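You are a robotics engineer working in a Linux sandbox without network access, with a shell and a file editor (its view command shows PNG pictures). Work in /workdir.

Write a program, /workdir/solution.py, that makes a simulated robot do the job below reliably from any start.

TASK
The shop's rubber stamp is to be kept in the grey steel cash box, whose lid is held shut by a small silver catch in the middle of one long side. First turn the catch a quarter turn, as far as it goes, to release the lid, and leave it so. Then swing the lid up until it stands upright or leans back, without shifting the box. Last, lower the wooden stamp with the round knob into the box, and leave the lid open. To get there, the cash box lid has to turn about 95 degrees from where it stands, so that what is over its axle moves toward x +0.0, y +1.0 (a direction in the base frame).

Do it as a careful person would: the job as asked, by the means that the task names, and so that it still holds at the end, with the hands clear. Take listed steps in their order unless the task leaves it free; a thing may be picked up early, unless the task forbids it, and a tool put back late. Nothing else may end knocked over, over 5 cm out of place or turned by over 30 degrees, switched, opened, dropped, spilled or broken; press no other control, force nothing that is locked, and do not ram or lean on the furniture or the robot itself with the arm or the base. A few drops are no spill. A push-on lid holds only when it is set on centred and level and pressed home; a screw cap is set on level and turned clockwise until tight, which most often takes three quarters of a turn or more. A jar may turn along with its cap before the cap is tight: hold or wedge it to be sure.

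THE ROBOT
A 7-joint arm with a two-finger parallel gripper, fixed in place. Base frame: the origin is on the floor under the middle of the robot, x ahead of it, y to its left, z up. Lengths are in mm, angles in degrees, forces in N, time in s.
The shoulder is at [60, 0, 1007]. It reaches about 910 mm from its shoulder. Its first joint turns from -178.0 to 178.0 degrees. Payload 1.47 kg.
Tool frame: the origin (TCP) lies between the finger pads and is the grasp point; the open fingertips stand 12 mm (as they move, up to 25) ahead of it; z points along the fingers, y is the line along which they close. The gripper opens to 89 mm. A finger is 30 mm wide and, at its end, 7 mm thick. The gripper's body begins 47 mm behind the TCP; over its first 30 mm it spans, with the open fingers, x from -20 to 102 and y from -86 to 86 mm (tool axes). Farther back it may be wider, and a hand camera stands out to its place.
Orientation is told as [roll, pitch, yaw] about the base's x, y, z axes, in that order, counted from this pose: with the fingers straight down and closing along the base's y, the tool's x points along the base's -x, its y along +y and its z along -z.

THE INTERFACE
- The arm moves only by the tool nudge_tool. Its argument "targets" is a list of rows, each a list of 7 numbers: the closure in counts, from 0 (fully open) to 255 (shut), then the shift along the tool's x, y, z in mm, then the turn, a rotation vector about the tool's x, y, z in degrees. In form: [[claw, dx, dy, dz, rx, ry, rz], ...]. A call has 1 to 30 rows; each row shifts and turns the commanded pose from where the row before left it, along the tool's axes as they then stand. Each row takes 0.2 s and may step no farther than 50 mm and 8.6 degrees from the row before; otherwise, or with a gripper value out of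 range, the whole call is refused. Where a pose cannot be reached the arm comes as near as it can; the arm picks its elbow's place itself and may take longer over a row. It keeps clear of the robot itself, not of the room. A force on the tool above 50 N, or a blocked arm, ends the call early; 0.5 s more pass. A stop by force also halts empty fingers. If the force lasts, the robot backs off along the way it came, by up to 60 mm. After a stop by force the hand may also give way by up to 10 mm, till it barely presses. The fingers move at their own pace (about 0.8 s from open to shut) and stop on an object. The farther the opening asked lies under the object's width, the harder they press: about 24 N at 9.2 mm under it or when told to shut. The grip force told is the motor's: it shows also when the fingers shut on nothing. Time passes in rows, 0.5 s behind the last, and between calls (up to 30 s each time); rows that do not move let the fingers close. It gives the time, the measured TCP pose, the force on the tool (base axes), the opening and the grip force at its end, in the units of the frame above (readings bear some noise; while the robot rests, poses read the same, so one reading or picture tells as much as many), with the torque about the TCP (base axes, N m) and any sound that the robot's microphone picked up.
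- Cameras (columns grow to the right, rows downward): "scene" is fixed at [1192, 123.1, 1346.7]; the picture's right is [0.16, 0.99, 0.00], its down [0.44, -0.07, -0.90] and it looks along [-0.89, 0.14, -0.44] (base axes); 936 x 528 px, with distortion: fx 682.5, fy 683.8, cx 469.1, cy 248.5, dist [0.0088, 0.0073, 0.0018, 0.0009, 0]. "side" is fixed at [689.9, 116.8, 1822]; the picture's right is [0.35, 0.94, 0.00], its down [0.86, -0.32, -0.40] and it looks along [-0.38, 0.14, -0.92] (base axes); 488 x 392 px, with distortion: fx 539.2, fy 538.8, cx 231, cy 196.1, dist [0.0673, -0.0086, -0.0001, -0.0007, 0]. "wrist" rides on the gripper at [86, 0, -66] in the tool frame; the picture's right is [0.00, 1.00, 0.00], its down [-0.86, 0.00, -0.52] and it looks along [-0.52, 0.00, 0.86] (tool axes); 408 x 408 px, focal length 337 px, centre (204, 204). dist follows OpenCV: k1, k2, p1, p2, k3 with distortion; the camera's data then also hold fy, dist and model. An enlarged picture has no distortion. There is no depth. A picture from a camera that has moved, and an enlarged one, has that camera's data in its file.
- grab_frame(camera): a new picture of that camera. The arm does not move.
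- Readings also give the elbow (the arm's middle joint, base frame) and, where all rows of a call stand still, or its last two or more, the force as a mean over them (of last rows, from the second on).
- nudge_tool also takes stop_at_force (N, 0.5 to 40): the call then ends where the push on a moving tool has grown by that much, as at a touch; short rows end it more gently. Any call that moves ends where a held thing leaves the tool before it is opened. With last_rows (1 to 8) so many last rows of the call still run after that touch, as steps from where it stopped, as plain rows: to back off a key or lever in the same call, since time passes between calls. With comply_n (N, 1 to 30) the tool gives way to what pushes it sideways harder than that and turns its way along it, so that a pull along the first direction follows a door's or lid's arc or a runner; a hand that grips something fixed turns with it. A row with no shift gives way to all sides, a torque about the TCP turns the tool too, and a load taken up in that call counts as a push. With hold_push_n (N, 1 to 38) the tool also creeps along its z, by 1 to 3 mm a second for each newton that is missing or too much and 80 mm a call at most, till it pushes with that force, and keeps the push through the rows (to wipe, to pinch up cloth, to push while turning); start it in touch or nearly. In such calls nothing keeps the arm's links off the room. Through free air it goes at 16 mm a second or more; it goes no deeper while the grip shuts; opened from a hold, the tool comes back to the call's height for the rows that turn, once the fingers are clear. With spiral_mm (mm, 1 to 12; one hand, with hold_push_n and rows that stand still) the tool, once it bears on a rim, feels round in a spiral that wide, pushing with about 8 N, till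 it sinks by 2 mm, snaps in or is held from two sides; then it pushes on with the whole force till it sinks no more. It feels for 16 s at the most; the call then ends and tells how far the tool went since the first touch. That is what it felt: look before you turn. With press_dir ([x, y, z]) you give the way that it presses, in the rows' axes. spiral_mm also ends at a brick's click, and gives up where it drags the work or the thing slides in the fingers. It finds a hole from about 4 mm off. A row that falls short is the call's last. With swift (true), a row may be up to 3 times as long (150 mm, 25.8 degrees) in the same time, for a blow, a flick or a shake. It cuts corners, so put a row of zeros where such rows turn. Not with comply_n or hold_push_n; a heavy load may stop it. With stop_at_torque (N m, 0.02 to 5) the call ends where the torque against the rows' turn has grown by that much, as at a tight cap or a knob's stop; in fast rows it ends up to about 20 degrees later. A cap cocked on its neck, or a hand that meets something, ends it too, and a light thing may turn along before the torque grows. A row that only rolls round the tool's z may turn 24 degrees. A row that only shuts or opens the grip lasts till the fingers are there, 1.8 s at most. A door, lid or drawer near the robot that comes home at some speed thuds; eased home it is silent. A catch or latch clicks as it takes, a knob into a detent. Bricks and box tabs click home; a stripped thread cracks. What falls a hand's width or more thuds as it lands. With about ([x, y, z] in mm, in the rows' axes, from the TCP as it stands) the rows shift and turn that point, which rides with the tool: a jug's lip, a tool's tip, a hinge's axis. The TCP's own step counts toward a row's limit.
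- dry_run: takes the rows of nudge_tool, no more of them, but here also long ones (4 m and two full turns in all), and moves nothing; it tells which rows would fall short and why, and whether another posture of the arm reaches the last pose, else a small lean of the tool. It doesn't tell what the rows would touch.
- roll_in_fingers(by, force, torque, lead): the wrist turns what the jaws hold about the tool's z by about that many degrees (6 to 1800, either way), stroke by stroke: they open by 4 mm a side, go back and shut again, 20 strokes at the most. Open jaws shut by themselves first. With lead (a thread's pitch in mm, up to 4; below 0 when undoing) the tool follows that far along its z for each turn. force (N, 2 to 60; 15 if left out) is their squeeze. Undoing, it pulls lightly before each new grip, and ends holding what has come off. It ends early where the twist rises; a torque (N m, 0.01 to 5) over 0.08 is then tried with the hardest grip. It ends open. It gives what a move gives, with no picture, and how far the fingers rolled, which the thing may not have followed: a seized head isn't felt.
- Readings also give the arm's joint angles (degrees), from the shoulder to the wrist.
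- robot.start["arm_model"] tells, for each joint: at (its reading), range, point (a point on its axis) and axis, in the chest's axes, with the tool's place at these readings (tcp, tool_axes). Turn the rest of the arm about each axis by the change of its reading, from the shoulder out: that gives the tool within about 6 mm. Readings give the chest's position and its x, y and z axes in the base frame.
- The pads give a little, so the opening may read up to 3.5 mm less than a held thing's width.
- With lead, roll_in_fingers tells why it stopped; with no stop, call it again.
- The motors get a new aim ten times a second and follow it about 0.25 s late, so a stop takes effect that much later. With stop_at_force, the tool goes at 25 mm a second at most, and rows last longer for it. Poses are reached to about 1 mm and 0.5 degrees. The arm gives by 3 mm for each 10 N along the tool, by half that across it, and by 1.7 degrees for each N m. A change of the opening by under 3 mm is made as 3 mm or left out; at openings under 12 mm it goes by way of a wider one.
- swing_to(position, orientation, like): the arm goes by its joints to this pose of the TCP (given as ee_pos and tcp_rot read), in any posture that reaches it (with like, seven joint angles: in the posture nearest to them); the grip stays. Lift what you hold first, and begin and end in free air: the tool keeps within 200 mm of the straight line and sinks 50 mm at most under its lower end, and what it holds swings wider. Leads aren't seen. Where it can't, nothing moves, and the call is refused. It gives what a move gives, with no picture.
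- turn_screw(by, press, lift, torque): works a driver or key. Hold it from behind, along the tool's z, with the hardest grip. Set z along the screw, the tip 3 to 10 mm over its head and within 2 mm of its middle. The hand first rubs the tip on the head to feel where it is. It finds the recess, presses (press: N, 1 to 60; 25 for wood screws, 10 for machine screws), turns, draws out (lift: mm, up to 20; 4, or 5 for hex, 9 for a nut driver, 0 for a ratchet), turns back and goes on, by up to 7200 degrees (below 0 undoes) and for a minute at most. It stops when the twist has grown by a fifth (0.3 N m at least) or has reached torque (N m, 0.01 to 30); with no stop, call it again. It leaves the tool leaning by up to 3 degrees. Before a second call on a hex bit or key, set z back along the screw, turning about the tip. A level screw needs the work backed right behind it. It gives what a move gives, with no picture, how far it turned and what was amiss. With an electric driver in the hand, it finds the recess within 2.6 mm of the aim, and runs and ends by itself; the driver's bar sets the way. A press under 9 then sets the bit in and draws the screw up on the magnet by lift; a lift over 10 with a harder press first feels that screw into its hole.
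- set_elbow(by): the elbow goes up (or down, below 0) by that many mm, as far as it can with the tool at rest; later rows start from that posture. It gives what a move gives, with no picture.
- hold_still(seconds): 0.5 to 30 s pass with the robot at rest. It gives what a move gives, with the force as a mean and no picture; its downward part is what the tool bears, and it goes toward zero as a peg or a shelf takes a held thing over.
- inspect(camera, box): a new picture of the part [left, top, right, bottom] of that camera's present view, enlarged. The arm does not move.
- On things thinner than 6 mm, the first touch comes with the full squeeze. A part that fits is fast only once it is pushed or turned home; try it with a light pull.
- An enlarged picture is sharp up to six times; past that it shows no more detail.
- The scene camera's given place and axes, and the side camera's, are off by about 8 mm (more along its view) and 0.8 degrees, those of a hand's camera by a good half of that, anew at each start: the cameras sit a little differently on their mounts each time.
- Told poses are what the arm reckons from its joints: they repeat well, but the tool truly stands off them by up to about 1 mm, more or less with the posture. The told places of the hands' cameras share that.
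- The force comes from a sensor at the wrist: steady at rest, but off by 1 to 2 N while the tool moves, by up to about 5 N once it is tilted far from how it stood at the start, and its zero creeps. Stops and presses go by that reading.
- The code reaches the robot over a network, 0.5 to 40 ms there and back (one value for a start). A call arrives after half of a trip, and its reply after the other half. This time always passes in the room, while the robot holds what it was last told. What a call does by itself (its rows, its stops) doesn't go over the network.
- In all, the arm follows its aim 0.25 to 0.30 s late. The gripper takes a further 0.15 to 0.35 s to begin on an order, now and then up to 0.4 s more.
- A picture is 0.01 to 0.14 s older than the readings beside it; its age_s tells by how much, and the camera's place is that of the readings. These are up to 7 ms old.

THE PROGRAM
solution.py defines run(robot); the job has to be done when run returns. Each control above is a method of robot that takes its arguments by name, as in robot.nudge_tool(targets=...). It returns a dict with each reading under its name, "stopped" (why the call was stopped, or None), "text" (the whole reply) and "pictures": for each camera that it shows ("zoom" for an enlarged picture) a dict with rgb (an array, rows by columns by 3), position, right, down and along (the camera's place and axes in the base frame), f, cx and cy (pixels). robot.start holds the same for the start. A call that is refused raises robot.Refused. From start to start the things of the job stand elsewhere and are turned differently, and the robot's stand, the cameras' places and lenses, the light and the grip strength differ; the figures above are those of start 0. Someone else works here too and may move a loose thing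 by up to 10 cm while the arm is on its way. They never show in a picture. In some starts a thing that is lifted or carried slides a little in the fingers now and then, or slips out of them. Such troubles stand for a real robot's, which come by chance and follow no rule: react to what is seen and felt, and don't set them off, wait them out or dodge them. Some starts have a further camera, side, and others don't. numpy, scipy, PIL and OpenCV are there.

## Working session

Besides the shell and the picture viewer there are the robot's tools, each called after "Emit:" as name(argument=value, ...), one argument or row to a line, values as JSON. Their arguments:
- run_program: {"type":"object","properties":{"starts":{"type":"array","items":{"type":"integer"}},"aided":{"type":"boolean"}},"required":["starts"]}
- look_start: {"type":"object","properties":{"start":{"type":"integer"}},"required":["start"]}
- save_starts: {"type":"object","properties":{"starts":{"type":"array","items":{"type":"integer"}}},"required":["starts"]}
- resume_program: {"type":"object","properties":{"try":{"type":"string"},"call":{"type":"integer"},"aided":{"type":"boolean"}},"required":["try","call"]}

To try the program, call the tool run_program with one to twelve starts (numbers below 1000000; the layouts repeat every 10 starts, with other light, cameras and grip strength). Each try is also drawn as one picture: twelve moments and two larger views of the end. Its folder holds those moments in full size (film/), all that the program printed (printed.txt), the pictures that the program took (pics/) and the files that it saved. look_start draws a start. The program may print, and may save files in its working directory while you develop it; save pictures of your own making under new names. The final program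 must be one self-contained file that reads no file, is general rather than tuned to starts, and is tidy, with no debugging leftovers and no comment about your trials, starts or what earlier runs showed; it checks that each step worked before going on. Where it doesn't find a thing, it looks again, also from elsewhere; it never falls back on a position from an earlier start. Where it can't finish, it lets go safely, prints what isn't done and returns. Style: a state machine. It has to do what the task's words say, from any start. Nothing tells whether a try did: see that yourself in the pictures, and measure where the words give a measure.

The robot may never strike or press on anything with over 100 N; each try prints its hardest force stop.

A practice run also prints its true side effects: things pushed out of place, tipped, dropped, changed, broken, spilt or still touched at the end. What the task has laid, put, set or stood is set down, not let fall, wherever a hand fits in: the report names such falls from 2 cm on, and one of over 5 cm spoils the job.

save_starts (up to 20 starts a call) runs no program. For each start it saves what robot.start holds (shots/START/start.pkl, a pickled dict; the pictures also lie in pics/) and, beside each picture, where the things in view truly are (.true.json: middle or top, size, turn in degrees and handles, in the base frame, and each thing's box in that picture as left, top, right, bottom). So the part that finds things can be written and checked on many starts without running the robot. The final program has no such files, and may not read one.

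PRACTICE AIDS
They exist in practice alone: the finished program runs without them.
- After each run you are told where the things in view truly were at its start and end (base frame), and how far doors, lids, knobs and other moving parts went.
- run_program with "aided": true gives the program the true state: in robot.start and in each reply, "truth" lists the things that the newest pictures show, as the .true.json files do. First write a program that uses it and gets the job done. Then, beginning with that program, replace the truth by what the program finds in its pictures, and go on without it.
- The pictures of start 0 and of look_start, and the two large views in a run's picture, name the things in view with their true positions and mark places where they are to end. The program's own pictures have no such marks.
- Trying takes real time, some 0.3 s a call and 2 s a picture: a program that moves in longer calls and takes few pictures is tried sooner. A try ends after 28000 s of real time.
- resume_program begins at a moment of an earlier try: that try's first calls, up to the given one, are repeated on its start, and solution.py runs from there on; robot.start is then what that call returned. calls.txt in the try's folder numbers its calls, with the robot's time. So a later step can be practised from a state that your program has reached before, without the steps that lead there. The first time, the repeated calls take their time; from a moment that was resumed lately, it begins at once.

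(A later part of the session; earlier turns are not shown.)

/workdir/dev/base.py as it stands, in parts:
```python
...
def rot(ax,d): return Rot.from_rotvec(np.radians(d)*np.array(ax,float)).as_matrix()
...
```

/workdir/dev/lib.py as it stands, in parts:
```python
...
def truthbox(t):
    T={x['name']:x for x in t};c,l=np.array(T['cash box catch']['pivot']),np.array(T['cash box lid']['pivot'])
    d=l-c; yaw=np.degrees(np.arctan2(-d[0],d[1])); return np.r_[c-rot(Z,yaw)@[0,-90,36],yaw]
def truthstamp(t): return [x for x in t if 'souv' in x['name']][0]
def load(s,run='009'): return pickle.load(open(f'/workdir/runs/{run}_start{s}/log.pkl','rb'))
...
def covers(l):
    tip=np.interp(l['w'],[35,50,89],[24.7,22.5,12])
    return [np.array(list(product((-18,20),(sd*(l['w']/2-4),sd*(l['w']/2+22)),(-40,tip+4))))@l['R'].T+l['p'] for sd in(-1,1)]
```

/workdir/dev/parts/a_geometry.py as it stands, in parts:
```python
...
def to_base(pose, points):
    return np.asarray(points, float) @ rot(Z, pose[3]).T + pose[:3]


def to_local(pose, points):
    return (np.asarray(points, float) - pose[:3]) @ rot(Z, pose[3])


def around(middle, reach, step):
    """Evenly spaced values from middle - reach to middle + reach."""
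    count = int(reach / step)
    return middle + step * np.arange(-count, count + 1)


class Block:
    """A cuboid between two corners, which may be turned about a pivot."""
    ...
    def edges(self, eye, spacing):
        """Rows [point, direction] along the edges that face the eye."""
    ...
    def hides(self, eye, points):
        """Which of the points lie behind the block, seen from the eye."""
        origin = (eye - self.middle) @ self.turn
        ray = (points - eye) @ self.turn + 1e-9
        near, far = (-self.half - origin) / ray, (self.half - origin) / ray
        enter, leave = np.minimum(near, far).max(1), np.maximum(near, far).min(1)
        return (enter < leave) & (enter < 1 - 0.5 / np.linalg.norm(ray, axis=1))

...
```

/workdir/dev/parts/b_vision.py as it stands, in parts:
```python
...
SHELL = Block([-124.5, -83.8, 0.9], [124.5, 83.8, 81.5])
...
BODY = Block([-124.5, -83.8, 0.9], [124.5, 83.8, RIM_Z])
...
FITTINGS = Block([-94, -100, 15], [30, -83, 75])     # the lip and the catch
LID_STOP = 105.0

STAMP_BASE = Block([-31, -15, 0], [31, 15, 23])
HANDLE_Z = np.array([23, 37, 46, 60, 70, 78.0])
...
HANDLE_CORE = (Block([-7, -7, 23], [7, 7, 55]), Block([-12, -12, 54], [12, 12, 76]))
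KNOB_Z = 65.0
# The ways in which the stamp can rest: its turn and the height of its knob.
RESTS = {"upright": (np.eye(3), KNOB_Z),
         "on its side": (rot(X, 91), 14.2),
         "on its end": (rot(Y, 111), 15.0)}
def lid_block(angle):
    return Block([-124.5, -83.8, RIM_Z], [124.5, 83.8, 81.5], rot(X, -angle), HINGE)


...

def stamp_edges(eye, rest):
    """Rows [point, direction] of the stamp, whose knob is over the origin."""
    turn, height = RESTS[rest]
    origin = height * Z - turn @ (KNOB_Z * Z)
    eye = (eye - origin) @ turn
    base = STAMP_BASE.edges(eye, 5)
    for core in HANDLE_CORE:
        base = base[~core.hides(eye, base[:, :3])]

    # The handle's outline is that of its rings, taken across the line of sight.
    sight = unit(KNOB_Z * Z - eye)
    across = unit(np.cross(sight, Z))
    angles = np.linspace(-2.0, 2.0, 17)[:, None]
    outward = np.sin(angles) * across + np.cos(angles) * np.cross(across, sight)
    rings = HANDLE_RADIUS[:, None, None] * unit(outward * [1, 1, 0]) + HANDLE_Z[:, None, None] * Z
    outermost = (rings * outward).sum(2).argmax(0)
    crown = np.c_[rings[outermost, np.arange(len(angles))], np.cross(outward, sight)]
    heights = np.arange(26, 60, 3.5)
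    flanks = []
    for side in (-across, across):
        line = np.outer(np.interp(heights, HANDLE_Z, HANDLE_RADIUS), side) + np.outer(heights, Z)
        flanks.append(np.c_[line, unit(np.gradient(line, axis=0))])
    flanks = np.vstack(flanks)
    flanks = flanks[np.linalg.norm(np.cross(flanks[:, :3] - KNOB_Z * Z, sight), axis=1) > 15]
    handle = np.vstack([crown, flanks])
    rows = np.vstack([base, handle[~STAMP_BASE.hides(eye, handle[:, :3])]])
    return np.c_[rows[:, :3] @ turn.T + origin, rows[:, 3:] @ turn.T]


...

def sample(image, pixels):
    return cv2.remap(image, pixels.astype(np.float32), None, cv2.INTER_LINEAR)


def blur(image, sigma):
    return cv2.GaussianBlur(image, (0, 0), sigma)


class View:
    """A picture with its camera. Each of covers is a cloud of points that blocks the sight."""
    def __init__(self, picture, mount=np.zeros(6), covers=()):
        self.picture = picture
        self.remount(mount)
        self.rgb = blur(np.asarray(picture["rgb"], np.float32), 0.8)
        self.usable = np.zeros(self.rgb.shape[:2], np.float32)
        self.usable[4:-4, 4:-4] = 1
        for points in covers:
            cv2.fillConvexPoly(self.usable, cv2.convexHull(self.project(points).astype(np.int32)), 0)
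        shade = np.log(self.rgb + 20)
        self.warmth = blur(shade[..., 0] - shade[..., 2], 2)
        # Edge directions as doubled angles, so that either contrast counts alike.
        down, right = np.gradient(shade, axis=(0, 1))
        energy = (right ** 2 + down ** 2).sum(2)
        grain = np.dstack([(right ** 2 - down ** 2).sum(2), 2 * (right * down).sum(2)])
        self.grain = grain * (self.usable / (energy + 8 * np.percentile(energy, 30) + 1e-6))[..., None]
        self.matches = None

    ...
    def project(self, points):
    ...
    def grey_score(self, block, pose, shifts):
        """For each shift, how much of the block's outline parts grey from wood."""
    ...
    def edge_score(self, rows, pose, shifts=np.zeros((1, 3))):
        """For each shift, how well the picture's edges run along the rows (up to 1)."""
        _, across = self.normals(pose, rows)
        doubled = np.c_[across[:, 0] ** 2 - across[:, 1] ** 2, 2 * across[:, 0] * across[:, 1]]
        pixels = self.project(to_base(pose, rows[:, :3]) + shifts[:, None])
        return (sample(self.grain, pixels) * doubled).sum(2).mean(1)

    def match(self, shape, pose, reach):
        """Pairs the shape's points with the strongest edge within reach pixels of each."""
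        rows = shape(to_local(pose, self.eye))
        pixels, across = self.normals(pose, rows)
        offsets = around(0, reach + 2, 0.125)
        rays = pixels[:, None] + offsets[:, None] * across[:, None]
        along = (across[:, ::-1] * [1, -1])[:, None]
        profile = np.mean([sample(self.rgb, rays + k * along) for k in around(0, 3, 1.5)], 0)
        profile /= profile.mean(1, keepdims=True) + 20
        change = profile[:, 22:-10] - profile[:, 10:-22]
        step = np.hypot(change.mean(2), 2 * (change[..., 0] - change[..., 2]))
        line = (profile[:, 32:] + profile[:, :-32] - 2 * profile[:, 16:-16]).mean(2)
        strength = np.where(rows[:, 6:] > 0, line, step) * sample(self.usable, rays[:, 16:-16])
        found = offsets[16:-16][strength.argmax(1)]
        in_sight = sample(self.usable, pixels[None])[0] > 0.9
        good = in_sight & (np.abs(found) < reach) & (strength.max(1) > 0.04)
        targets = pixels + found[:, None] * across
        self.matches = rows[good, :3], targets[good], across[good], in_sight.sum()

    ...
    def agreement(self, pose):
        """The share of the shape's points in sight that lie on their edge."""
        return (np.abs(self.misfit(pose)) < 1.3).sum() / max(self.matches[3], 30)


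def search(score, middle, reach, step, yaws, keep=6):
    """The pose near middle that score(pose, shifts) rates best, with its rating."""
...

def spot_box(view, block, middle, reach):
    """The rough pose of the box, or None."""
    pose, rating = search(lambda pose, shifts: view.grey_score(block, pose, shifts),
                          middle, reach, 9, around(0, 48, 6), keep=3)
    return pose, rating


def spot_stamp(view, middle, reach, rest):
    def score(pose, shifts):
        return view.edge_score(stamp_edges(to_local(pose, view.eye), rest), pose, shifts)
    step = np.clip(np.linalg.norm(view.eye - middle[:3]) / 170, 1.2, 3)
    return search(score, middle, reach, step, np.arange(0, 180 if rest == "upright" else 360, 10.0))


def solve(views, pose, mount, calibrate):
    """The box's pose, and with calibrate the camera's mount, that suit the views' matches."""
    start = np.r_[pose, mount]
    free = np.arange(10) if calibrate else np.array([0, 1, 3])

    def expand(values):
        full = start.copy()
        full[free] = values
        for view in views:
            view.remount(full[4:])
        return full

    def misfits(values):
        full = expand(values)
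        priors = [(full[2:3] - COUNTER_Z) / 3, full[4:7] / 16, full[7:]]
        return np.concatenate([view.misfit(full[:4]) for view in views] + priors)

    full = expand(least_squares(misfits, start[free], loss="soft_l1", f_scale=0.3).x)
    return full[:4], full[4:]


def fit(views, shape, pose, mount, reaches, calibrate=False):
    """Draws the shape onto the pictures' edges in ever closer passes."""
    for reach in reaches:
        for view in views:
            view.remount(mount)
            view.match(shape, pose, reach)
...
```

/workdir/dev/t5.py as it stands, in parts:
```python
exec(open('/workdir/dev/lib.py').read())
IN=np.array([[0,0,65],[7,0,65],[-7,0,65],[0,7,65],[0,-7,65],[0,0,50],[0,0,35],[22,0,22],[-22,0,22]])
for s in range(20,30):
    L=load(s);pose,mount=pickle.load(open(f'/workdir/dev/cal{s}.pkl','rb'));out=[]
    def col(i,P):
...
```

View /workdir/dev/g.png

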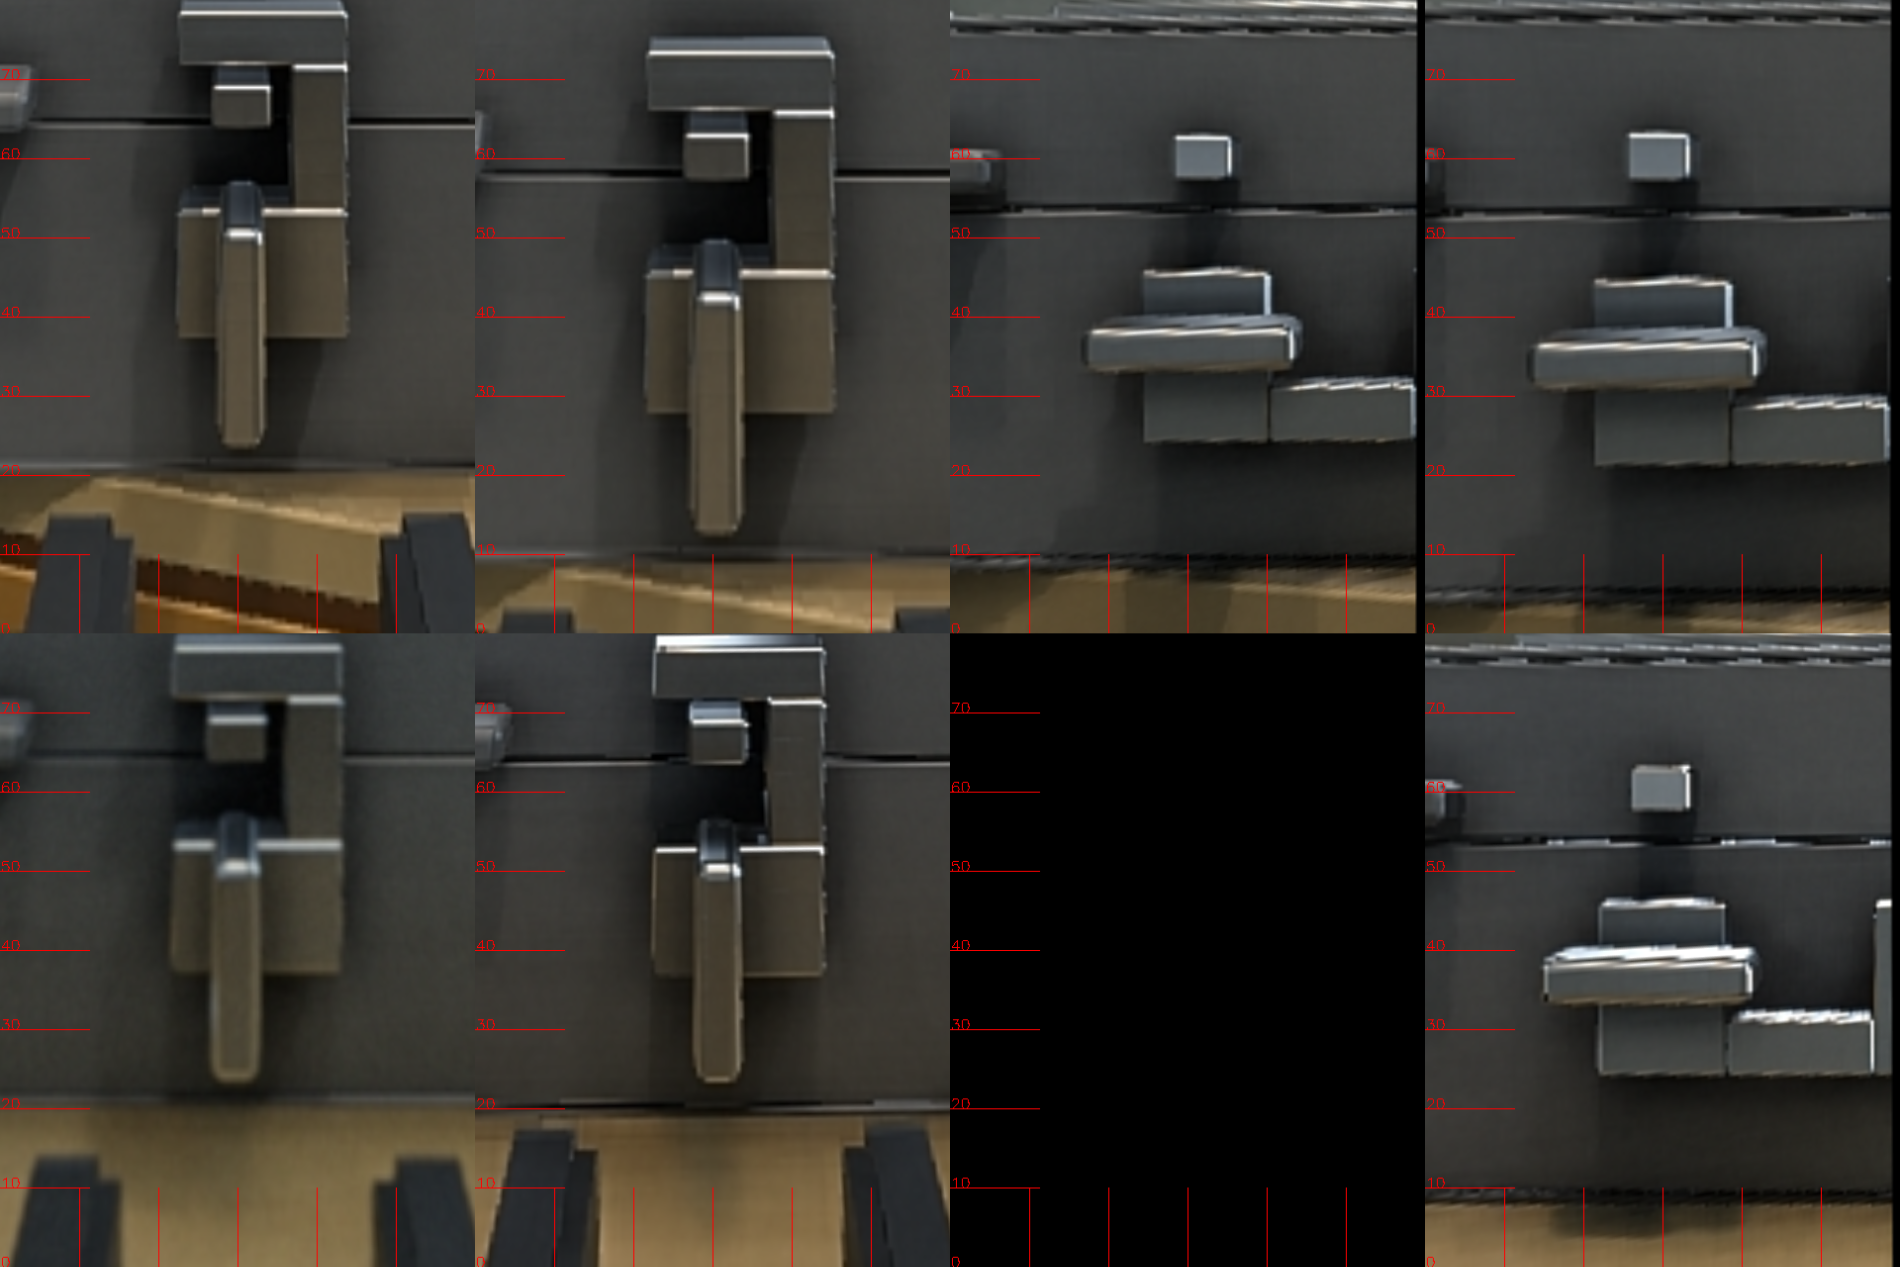

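```bash
cd /workdir && python3 - <<'E'
import re
for s in range(20,30):
    L=open(f'runs/009_start{s}/trace.txt').read().split('\n');out=[];last=None
    for l in L:
        if l.startswith('  t '): last=l
        if 'TRUTH' in l and len(out)<6:
            m=re.search(r"'catch', ([-\d.]+)",l)
            out.append(re.search(r"F (\[.*?\])",last).group(1).replace(' ','')+' Ty'+re.search(r"T \[.*?, (.*?),",last).group(1)+' a'+(m.group(1) if m else '?'))
    print(s,' | '.join(out))
E
grep -v "err\|^$" runs/009_start23/trace.txt | tail -20 | cut -c1-260 | head -10
```

```text
20 [-0.1,-0.5,-0.2] Ty0.05 a0.1 | [0.4,0.0,-0.2] Ty0.08 a84.1 | [-0.9,-0.2,-0.3] Ty-0.74 a90.0 | [0.2,0.0,-0.2] Ty0.05 a90.0 | [0.2,-0.3,-0.2] Ty0.06 a90.0 | [0.4,0.3,-2.3] Ty0.03 a90.0
21 [-2.5,0.1,0.1] Ty0.06 a-0.0 | [0.2,-0.2,-0.3] Ty0.02 a83.6 | [-0.3,0.0,-0.2] Ty-0.6 a90.0 | [0.4,-0.3,0.1] Ty-0.01 a89.8 | [-0.2,0.3,-0.1] Ty-0.01 a89.8 | [-0.1,-0.5,-2.3] Ty0.01 a89.8
22 [-2.8,0.1,-0.4] Ty0.08 a-0.0 | [0.0,0.1,-0.5] Ty0.03 a83.8 | [-0.5,0.6,-0.4] Ty-0.69 a90.0 | [0.1,0.4,-0.7] Ty0.04 a89.8 | [-0.1,0.4,-0.5] Ty0.02 a89.8 | [-0.3,-1.1,-2.3] Ty0.04 a89.8
23 [-2.7,-0.1,-0.6] Ty0.06 a-0.0 | [1.4,0.4,-0.8] Ty0.02 a83.8 | [0.4,0.3,-0.7] Ty-0.7 a90.0 | [-0.2,0.2,-1.0] Ty0.0 a89.9 | [-0.1,0.5,-0.7] Ty-0.01 a89.9 | [0.6,0.7,-3.1] Ty0.03 a89.9
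24 [-1.2,0.2,0.4] Ty0.11 a-0.0 | [0.4,0.4,-0.2] Ty0.03 a83.6 | [-0.8,0.3,-0.4] Ty-0.7 a90.0 | [-0.3,0.3,0.1] Ty0.0 a89.6 | [-0.6,0.1,0.1] Ty0.0 a89.6 | [-0.2,-0.6,-2.0] Ty0.02 a89.6
25 [5.3,-2.4,-0.3] Ty0.08 a-0.0 | [1.5,-4.3,0.3] Ty-0.02 a84.1 | [0.8,-4.6,-0.5] Ty-0.81 a90.0 | [2.7,-1.6,-0.2] Ty0.0 a90.0 | [3.2,-1.2,-0.1] Ty0.01 a90.0 | [3.7,-2.0,-2.7] Ty0.07 a90.0
26 [-0.3,-0.2,0.4] Ty0.17 a-0.0 | [0.0,-0.3,0.1] Ty0.1 a83.9 | [-0.3,-0.3,0.1] Ty-0.76 a90.0 | [-0.2,0.1,-0.4] Ty0.07 a90.0 | [0.0,-0.4,0.2] Ty0.07 a90.0 | [-0.8,-0.3,-2.1] Ty0.09 a90.0
27 [0.1,-1.2,1.3] Ty0.07 a-0.0 | [1.3,-1.6,1.4] Ty0.03 a83.7 | [0.8,-1.5,1.2] Ty-0.64 a90.0 | [1.4,-1.1,1.4] Ty0.02 a89.9 | [1.1,-1.7,1.0] Ty0.02 a89.9 | [1.2,-1.9,-1.4] Ty0.07 a89.9
28 [-2.9,1.7,-0.7] Ty-0.03 a-0.0 | [-1.0,1.6,-1.0] Ty-0.1 a83.9 | [-1.3,1.4,-1.1] Ty-0.81 a90.0 | [-0.7,1.3,-1.1] Ty-0.09 a89.9 | [-0.4,1.3,-1.2] Ty-0.1 a89.9 | [-0.9,-0.1,-3.3] Ty-0.06 a89.9
29 [-0.3,0.0,1.5] Ty0.03 a-0.0 | [0.4,-0.3,1.2] Ty0.04 a84.0 | [2.0,0.2,1.1] Ty-0.77 a90.0 | [0.3,-0.2,1.2] Ty0.01 a90.0 | [0.4,-0.3,1.0] Ty-0.01 a90.0 | [0.9,-0.2,-1.0] Ty0.0 a90.0
    TRUTH [('catch', 90.0, [587.0, 289.0, 836.0]), ('lid', 105.0, [589.0, 465.0, 853.0]), ('stamp', 0, [329.0, 339.0, 839.0]), ('', None, None), ('', 0, [588.0, 380.0, 828.0])]
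  t 58.2 [329.2, 338.9, 923.4] [0.2, -0.3, -90.9] F [0.0, 0.1, -0.1] T [0.0, 0.0, 0.01] w 69.8 0.1 q [-32.3, -23.9, 78.2, 127.7, 26.7, 60.3, -58.3] el [-4.1, 102.1, 1279.0] None {'mean force': [-0.03, 0.1, -0.09]}
  t 61.0 [329.8, 338.6, 872.6] [0.2, -0.3, -90.9] F [0.0, -0.1, 0.2] T [0.02, -0.01, 0.01] w 54.7 0.1 q [-42.1, -21.3, 91.0, 131.7, 27.3, 51.3, -58.1] el [16.2, 110.9, 1280.1] None {}
    TRUTH [('catch', 90.0, [587.0, 289.0, 836.0]), ('lid', 105.0, [589.0, 465.0, 853.0]), ('stamp', 0, [329.0, 339.0, 839.0]), ('', 0, [588.0, 380.0, 828.0])]
  t 63.0 [330.0, 338.5, 872.8] [0.2, -0.3, -90.9] F [0.2, -0.1, 0.5] T [0.01, 0.0, 0.0] w 28.4 28.3 q [-42.0, -21.3, 90.9, 131.8, 27.3, 51.3, -58.1] el [14.9, 110.9, 1279.9] None {'mean force': [0.06, -0.02, 0.36]}
    TRUTH [('catch', 90.0, [587.0, 289.0, 836.0]), ('lid', 105.0, [589.0, 465.0, 853.0]), ('stamp', 1, [330.0, 339.0, 839.0]), ('', 0, [588.0, 380.0, 828.0])]
  t 65.4 [329.9, 338.7, 942.5] [0.2, -0.3, -90.9] F [-0.2, 0.0, -0.7] T [0.01, -0.03, 0.0] w 28.4 28.2 q [-29.6, -23.9, 74.5, 125.9, 25.5, 63.3, -57.7] el [-7.1, 95.9, 1281.1] None {'mean force': [-0.33, 0.03, -0.61]}
    TRUTH [('catch', 90.0, [587.0, 289.0, 836.0]), ('lid', 105.0, [589.0, 465.0, 853.0]), ('stamp', 0, [330.0, 339.0, 906.0]), ('', 0, [588.0, 380.0, 828.0])]
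  t 68.0 [467.9, 357.0, 942.4] [0.4, -0.3, -145.0] F [-0.1, 0.2, 0.0] T [0.01, -0.02, 0.0] w 0.0 22.2 q [-79.8, -37.8, 104.9, 99.7, 37.7, 73.3, -18.8] el [76.0, 196.1, 1230.0] stopped in row 10: the held thing left the tool; the commanded pose is now the measu
    TRUTH [('catch', 90.0, [587.0, 289.0, 836.0]), ('lid', 105.0, [589.0, 465.0, 853.0]), ('stamp', 0, [427.0, 348.0, 839.0]), ('', 0, [588.0, 380.0, 828.0])]
```

```bash
cd /workdir && python3 - <<'E'
import re
p='dev/parts/b_vision.py';s=open(p).read()
s=s.replace('''LID_STOP = 105.0

''','''LIP = Block([-87, -96, 56], [-27, -84, 62])
CATCH_PIVOT = np.array([0.0, -90.0, 36.0])
CATCH_PARTS = (([-3, -107, 23], [3, -96, 50]), ([-8, -96, 28], [13, -92, 45]),
               ([6, -96, 45], [13, -92, 64]), ([-8, -96, 64], [13, -92, 71]))

''')
s=s.replace('''def stamp_edges(eye, rest):
    """Rows [point, direction] of the stamp, whose knob is over the origin."""
    turn, height = RESTS[rest]
    origin = height * Z - turn @ (KNOB_Z * Z)
    eye = (eye - origin) @ turn
''','''def catch_edges(eye, angle):
    parts = [Block(low, high, rot(Y, angle), CATCH_PIVOT) for low, high in CATCH_PARTS]
    rows = np.vstack([part.edges(eye, 3) for part in parts])
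    return rows[~np.any([part.hides(eye, rows[:, :3]) for part in parts], axis=0)]


def rested(points, rest):
    """Where points of the stamp are as it rests with its knob over the origin."""
    turn, height = RESTS[rest]
    return (points - KNOB_Z * Z) @ turn.T + height * Z


def stamp_edges(eye, rest):
    turn, height = RESTS[rest]
    eye = (eye - height * Z) @ turn + KNOB_Z * Z
''')
s=s.replace("np.c_[rows[:, :3] @ turn.T + origin, rows[:, 3:] @ turn.T]","np.c_[rested(rows[:, :3], rest), rows[:, 3:] @ turn.T]")
s=s.replace('''KNOB_Z = 65.0
''','''KNOB_Z = 65.0
STAMP_WOOD = np.array([[0, 0, 72], [8, 0, 65], [-8, 0, 65], [0, 8, 65], [0, -8, 65],
                       [0, 0, 52], [0, 0, 40], [0, 0, 28.0]])
''')
s=s.replace('''        # Edge directions as doubled angles, so that either contrast counts alike.
''','''        red, yellow = shade[..., 0] - shade[..., 1], shade[..., 1] - shade[..., 2]
        self.wood = blur(np.clip((yellow - 0.06) / 0.08, 0, 1)
                         * (np.abs(red - 0.16) < 0.22) * (self.rgb[..., 1] > 50), 1)
        # Edge directions as doubled angles, so that either contrast counts alike,
        # less the direction that prevails around them.
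''')
s=s.replace('''        self.grain = grain * (self.usable / (energy + 8 * np.percentile(energy, 30) + 1e-6))[..., None]
''','''        grain /= (energy + 8 * np.percentile(energy, 30) + 1e-6)[..., None]
        self.grain = (grain - blur(grain, 14)) * self.usable[..., None]
''')
s=s.replace('''    def match(self, shape, pose, reach):''','''    def read(self, image, points):
        """The values of one of the view's images at these points."""
        return sample(image, self.project(points).reshape(-1, points.shape[-2], 2))

    def match(self, shape, pose, reach):''')
a=s.index('def spot_box');b=s.index('def solve')
s=s[:a]+'''def spot_box(view, block, middle, reach):
    """The rough pose of the box, with its rating."""
    return search(lambda pose, shifts: view.grey_score(block, pose, shifts),
                  middle, reach, 9, around(0, 48, 6), keep=3)


def spot_stamp(views, middle, reach, rest):
    """The pose of the stamp, were it to rest in this way, with its rating."""
    def score(pose, shifts):
        inner = to_base(pose, rested(STAMP_WOOD, rest)) + shifts[:, None]
        total = np.zeros(len(shifts))
        for view in views:
            wooden = view.read(view.wood, inner).mean(1)
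            if wooden.max() > 0.5:
                rows = stamp_edges(to_local(pose, view.eye), rest)
                total += wooden ** 2 * view.edge_score(rows, pose, shifts)
        return total / len(views)

    step = np.clip(np.linalg.norm(views[0].eye - middle[:3]) / 130, 1.5, 3)
    return search(score, middle, reach, step, np.arange(0, 180 if rest == "upright" else 360, 10.0))


def catch_angle(view, pose):
    """How far the catch is turned, with the rating of that angle."""
    eye, angles = to_local(pose, view.eye), np.arange(-15, 106, 3)
    scores = [view.edge_score(catch_edges(eye, angle), pose, PLAY).max() for angle in angles]
    return angles[np.argmax(scores)], max(scores)


def lid_angle(view, pose):
    """How far the raised lid is turned, with the rating of that angle."""
    eye, angles = to_local(pose, view.eye), np.arange(45, 121, 1.0)
    scores = [view.edge_score(lid_block(angle).edges(eye, 8), pose, PLAY).max() for angle in angles]
    return angles[np.argmax(scores)], max(scores)


def look_inside(view, pose):
    """Whether the dark lining shows, and whether something wooden is on it."""
    floor = to_base(pose, list(product(around(0, 114, 3), around(0, 75, 3), [30])))
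    rim = to_base(pose, list(product((-145, 145), around(0, 75, 5), [0])))
    green = view.rgb[..., 1]
    lining = np.median(view.read(green, floor)) < 0.42 * np.percentile(view.read(green, rim), 75)
    return lining, lining and view.read(view.wood, floor).sum() * 3 ** 2 > 450


'''+s[b:]
s=s.replace('''priors = [(full[2:3] - COUNTER_Z) / 3, full[4:7] / 16, full[7:]]''','''priors = [(full[:4] - pose) / 50, (full[2:3] - COUNTER_Z) / 3, full[4:7] / 16, full[7:]]''')
s=s.replace('''def sample(image, pixels):''','''PLAY = np.array(list(product(around(0, 2, 1), repeat=3)), float)     # a known pose's error


def sample(image, pixels):''')
open(p,'w').write(s)
E
cat > dev/t7.py <<'E'
exec(open('/workdir/dev/lib.py').read())
cv2.setNumThreads(1)
r2=lambda t:tuple(round(float(x),2) for x in t)
for s in range(int(sys.argv[1]),int(sys.argv[2])):
    L=load(s);pose,mount=pickle.load(open(f'/workdir/dev/cal{s}.pkl','rb'))
    V=[View(l['pic'],mount,covers(l)) for l in L]
    out=['catch',*[r2(catch_angle(V[i],pose)) for i in (1,2,3,4)],'lip',[round(V[i].edge_score(LIP.edges(to_local(pose,V[i].eye),3),pose,PLAY).max(),2) for i in(3,4)]]
    p,r=spot_box(V[2],SHELL,pose,120);p,_=fit([V[2]],shut_box,p,mount,(8,4,2));out+=['front',round(r,2),p-pose,round(V[2].agreement(p),2)]
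    print(s,*out);out=[]
    for i in (0,5,13):
        p,r=spot_box(V[i],BODY,pose,150);p,_=fit([V[i]],open_body,p,mount,(8,4,2))
        out+=['|',i,round(r,2),round(spot_box(V[i],SHELL,pose,150)[1],2),(p-truthbox(L[i]['truth']))[[0,1,3]].round(1),round(V[i].agreement(p),2),r2(look_inside(V[i],p)),r2(lid_angle(V[i],p))]
    p,_=fit([V[11]],open_body,pose,mount,(8,4,2));out+=['over',(p-pose).round(1),round(V[11].agreement(p),2),V[11].matches[3]]
    print('   ',*out);out=[]
    T=truthstamp(L[6]['truth']);c=np.r_[T['centre'][:2],800,T['yaw']];mid=to_base(pose,[-270,20,0])
    for I,m,reach in(((6,7),mid,200),((8,),c,40)):
        t=time.time();p,r=spot_stamp([V[i] for i in I],m,reach,'upright');t=time.time()-t
        p2,f=spot_stamp([View(L[i]['pic'],mount,covers(L[i])+[to_base(c,list(product((-36,36),(-20,20),(-3,84))))]) for i in I],m,reach,'upright')
        out+=['|',(p-c)[:2].round(1),round(r,2),'false',round(f,2),'other',[round(spot_stamp([V[i] for i in I],m,reach,k)[1],2) for k in list(RESTS)[1:]],round(t,1)]
    print('   ',*out)
E
export OMP_NUM_THREADS=1; python3 dev/t7.py 20 25 > /tmp/a 2>&1 & python3 dev/t7.py 25 30 > /tmp/b 2>&1; wait; cat /tmp/a /tmp/b | sed 's/np.float64//g'
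```

```text
20 catch (3.0, 0.41) (3.0, 0.42) (0.0, 0.38) (90.0, 0.32) lip [(0.29), (0.35)] front 0.7 [-0.11  0.25  0.    0.05] 1.0
    | 0 0.56 0.83 [-12.1   7.3   0.1] 0.36 (0.0, 0.0) (58.0, 0.29) | 5 0.7 0.4 [0.  2.7 0. ] 0.62 (1.0, 0.0) (103.0, 0.28) | 13 0.67 0.4 [ 0.5 -0.7  0.3] 0.66 (1.0, 1.0) (104.0, 0.29) over [0.6 1.3 0.  0.1] 0.55 40
    | [ 0.4 -1.5] 0.48 false 0.19 other [(0.22), (0.26)] 5.9 | [0.  1.2] 0.46 false 0.12 other [(0.24), (0.3)] 0.6
21 catch (3.0, 0.42) (3.0, 0.45) (0.0, 0.4) (90.0, 0.3) lip [(0.25), (0.35)] front 0.67 [ 0.01 -0.01  0.   -0.03] 1.0
    | 0 0.54 0.83 [-12.2   5.9   0.1] 0.34 (0.0, 0.0) (59.0, 0.31) | 5 0.67 0.37 [-1.6 -0.8  0.2] 0.78 (1.0, 0.0) (105.0, 0.26) | 13 0.66 0.38 [-1.7 -0.5  0.3] 0.68 (1.0, 1.0) (106.0, 0.26) over [-3.4  1.5  0.   0.7] 0.62 45
    | [ 0.  -1.3] 0.41 false 0.2 other [(0.25), (0.25)] 6.8 | [-0.2 -1. ] 0.44 false 0.1 other [(0.28), (0.29)] 0.7
22 catch (3.0, 0.39) (3.0, 0.45) (3.0, 0.38) (90.0, 0.38) lip [(0.26), (0.33)] front 0.78 [-0.06 -0.08  0.    0.08] 0.98
    | 0 0.51 0.81 [-13.8   5.1   0.3] 0.38 (0.0, 0.0) (59.0, 0.31) | 5 0.65 0.37 [-1.7  0.3  0.4] 0.71 (1.0, 0.0) (103.0, 0.25) | 13 0.65 0.37 [-0.8  0.8  0.3] 0.62 (1.0, 1.0) (103.0, 0.26) over [-5.5 -0.3  0.  -0.8] 0.41 49
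    | [-0.5 -1.5] 0.51 false 0.19 other [(0.21), (0.22)] 6.1 | [-0.2 -0.5] 0.47 false 0.14 other [(0.24), (0.22)] 0.7
23 catch (6.0, 0.36) (3.0, 0.39) (0.0, 0.35) (90.0, 0.3) lip [(0.27), (0.39)] front 0.68 [-0.34  0.16  0.    0.11] 0.97
    | 0 0.53 0.77 [-11.    7.9  -0.2] 0.38 (0.0, 0.0) (58.0, 0.23) | 5 0.69 0.4 [ 0.5 -0.5  0.5] 0.75 (1.0, 0.0) (105.0, 0.26) | 13 0.65 0.4 [ 1.2 -0.6  0.3] 0.66 (1.0, 0.0) (105.0, 0.29) over [1.5 2.  0.  0.2] 1.0 37
    | [ 0.8 -1.1] 0.38 false 0.23 other [(0.16), (0.24)] 6.2 | [0. 3.] 0.38 false 0.08 other [(0.24), (0.2)] 0.7
24 catch (3.0, 0.42) (0.0, 0.4) (3.0, 0.37) (93.0, 0.38) lip [(0.24), (0.31)] front 0.75 [-0.19  0.05  0.   -0.02] 0.98
    | 0 0.5 0.76 [11.7  7.7  0.2] 0.36 (0.0, 0.0) (59.0, 0.29) | 5 0.62 0.36 [0.7 1.5 0.9] 0.54 (1.0, 0.0) (104.0, 0.29) | 13 0.6 0.35 [0.4 1.8 0.9] 0.71 (1.0, 1.0) (105.0, 0.29) over [ 7.  -0.1  0.   0.1] 0.53 49
    | [ 0.2 -0.6] 0.55 false 0.25 other [(0.23), (0.24)] 6.4 | [ 0.2 -0.2] 0.44 false 0.14 other [(0.29), (0.27)] 0.7
25 catch (3.0, 0.42) (0.0, 0.46) (0.0, 0.4) (93.0, 0.41) lip [(0.31), (0.29)] front 0.65 [-0.42  0.17  0.    0.17] 0.94
    | 0 0.51 0.77 [13.   6.2  0.2] 0.36 (0.0, 0.0) (59.0, 0.25) | 5 0.62 0.35 [-0.3  1.3  1.2] 0.56 (1.0, 0.0) (106.0, 0.2) | 13 0.63 0.35 [-1.   3.9 -0.2] 0.73 (1.0, 1.0) (105.0, 0.27) over [ 4.   0.9  0.  -1.2] 0.41 51
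    | [-0.5 -0.2] 0.46 false 0.23 other [(0.21), (0.23)] 5.9 | [0.2 2.9] 0.44 false 0.14 other [(0.23), (0.3)] 0.7
26 catch (3.0, 0.43) (3.0, 0.48) (0.0, 0.39) (90.0, 0.36) lip [(0.26), (0.31)] front 0.72 [-0.34 -0.3   0.   -0.06] 0.93
    | 0 0.54 0.74 [-10.8   7.9   0.1] 0.39 (0.0, 0.0) (58.0, 0.33) | 5 0.6 0.35 [-0.5  0.5  0.2] 0.74 (1.0, 0.0) (103.0, 0.28) | 13 0.61 0.35 [-0.2 -0.4  0.7] 0.84 (1.0, 1.0) (104.0, 0.24) over [-1.9  0.1  0.  -0.1] 0.57 51
    | [ 1.5 -0.5] 0.47 false 0.19 other [(0.25), (0.26)] 7.1 | [0.7 1.1] 0.45 false 0.13 other [(0.29), (0.23)] 0.7
27 catch (6.0, 0.4) (0.0, 0.41) (0.0, 0.36) (90.0, 0.3) lip [(0.25), (0.3)] front 0.64 [ 0.34 -0.53  0.   -0.04] 0.96
    | 0 0.51 0.84 [11.6  7.2  0.3] 0.34 (0.0, 0.0) (59.0, 0.23) | 5 0.64 0.35 [0.1 1.9 1.6] 0.57 (1.0, 0.0) (105.0, 0.26) | 13 0.64 0.34 [ 0.4 -0.2  0.3] 0.57 (1.0, 1.0) (105.0, 0.29) over [6.4 0.7 0.  0.2] 0.53 47
    | [ 0.5 -0.9] 0.45 false 0.19 other [(0.23), (0.26)] 6.0 | [-0.4  1.6] 0.42 false 0.1 other [(0.36), (0.25)] 0.7
28 catch (3.0, 0.41) (3.0, 0.43) (3.0, 0.4) (90.0, 0.39) lip [(0.29), (0.33)] front 0.63 [-0.51  0.28  0.    0.1 ] 0.96
    | 0 0.53 0.75 [13.3  2.6 -0.1] 0.37 (0.0, 0.0) (59.0, 0.21) | 5 0.59 0.33 [-1.1 -1.9  0.9] 0.71 (1.0, 0.0) (106.0, 0.25) | 13 0.58 0.33 [-1.  -1.8  0.8] 0.71 (1.0, 1.0) (106.0, 0.26) over [ 2.6 -0.3  0.   0.1] 0.75 52
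    | [-0.1 -3.4] 0.41 false 0.18 other [(0.25), (0.27)] 6.2 | [ 1.3 -0.9] 0.51 false 0.13 other [(0.38), (0.29)] 0.7
29 catch (3.0, 0.39) (3.0, 0.43) (0.0, 0.41) (93.0, 0.32) lip [(0.23), (0.29)] front 0.66 [-0.31 -0.29  0.   -0.03] 0.98
    | 0 0.56 0.77 [-11.4   7.7   0.1] 0.36 (0.0, 0.0) (58.0, 0.3) | 5 0.62 0.35 [-0.7  0.7  1.2] 0.6 (1.0, 0.0) (105.0, 0.23) | 13 0.61 0.34 [-0.8  0.7  1.1] 0.63 (1.0, 1.0) (106.0, 0.21) over [-2.4  0.9  0.   0.5] 0.6 48
    | [-0.4 -0.9] 0.47 false 0.21 other [(0.22), (0.29)] 6.5 | [-0.2 -1.3] 0.42 false 0.17 other [(0.24), (0.27)] 0.9
```

```bash
cd /workdir && cat > dev/t8.py <<'E'
exec(open('/workdir/dev/lib.py').read())
for s in range(20,30):
    L=load(s);pose,mount=pickle.load(open(f'/workdir/dev/cal{s}.pkl','rb'));out=[]
    for i in (5,13):
        v=View(L[i]['pic'],mount,covers(L[i]));b=truthbox(L[i]['truth'])
        p,r=spot_box(v,BODY,pose+[4,3,0,0],150)
        q,r2=search(lambda pose,sh:v.edge_score(BODY.edges(to_local(pose,v.eye),6),pose,sh),p,6,1,around(p[3],3,.5))
        out+=['|',(p-b)[[0,1,3]].round(1),(q-b)[[0,1,3]].round(1),round(r2,2),np.array(lid_angle(v,p)),np.array(lid_angle(v,q))]
    print(s,*out)
E
python3 dev/t8.py
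```

```text
20 | [-0.3 -3.5  0. ] [-0.5  3.5  0.3] 0.57 [107.     0.27] [105.     0.26] | [-0.3 -4.5  0. ] [ 0.2 -1.3  0.1] 0.51 [108.     0.27] [104.     0.29]
21 | [-4.1 -3.9  0.3] [-0.5 -1.  -0. ] 0.51 [108.     0.19] [106.     0.26] | [-3.1 -3.9  0.3] [-0.7  2.8 -0.2] 0.55 [106.     0.24] [103.     0.25]
22 | [-0.5 -3.2  0.2] [-1.   0.2  0.1] 0.47 [107.     0.25] [104.     0.25] | [ 1.  -2.5 -0.1] [-1.8  4.5  0.1] 0.5 [106.     0.25] [103.     0.25]
23 | [ 4.6 -4.3 -0. ] [ 0.6 -0.2 -0.1] 0.52 [107.     0.23] [106.     0.26] | [ 0.6 -4.3  1.3] [0.3 2.7 0.3] 0.53 [107.     0.22] [104.     0.23]
24 | [ 2.2 -2.1  0.9] [0.6 3.3 0.3] 0.57 [105.     0.29] [104.     0.28] | [ 2.2 -2.1  0.2] [0.5 3.7 0.2] 0.54 [106.     0.29] [105.     0.29]
25 | [ 1.6 -3.9  0.9] [-0.1  3.6 -0.5] 0.48 [106.     0.25] [105.     0.26] | [ 2.6 -2.9  0.2] [-0.2  4.5 -0.6] 0.48 [107.     0.25] [105.     0.26]
26 | [-0.3 -3.9  0.3] [-0.2 -0.5  0.3] 0.45 [105.     0.26] [103.     0.27] | [ 0.7 -4.9  0.3] [-0.5 -0.9  0.2] 0.45 [105.     0.24] [105.     0.26]
27 | [-2.  -3.2  0.6] [-0.1 -0.2  0.5] 0.44 [107.     0.27] [105.     0.28] | [-2.  -3.2  0.6] [-0.2  4.2  0.4] 0.53 [106.     0.28] [105.     0.28]
28 | [-1.5 -6.6  0.1] [-0.8 -0.5 -1.3] 0.45 [107.     0.27] [105.     0.21] | [-5.5 -5.6 -0.5] [ 0.3  1.1 -0.2] 0.52 [107.     0.25] [105.     0.28]
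29 | [-1.4 -3.7  0. ] [-0.7 -0.5  0.1] 0.41 [107.     0.24] [103.     0.25] | [-1.4 -3.7  0. ] [-0.5 -0.6  0.2] 0.41 [106.     0.24] [103.     0.25]
```

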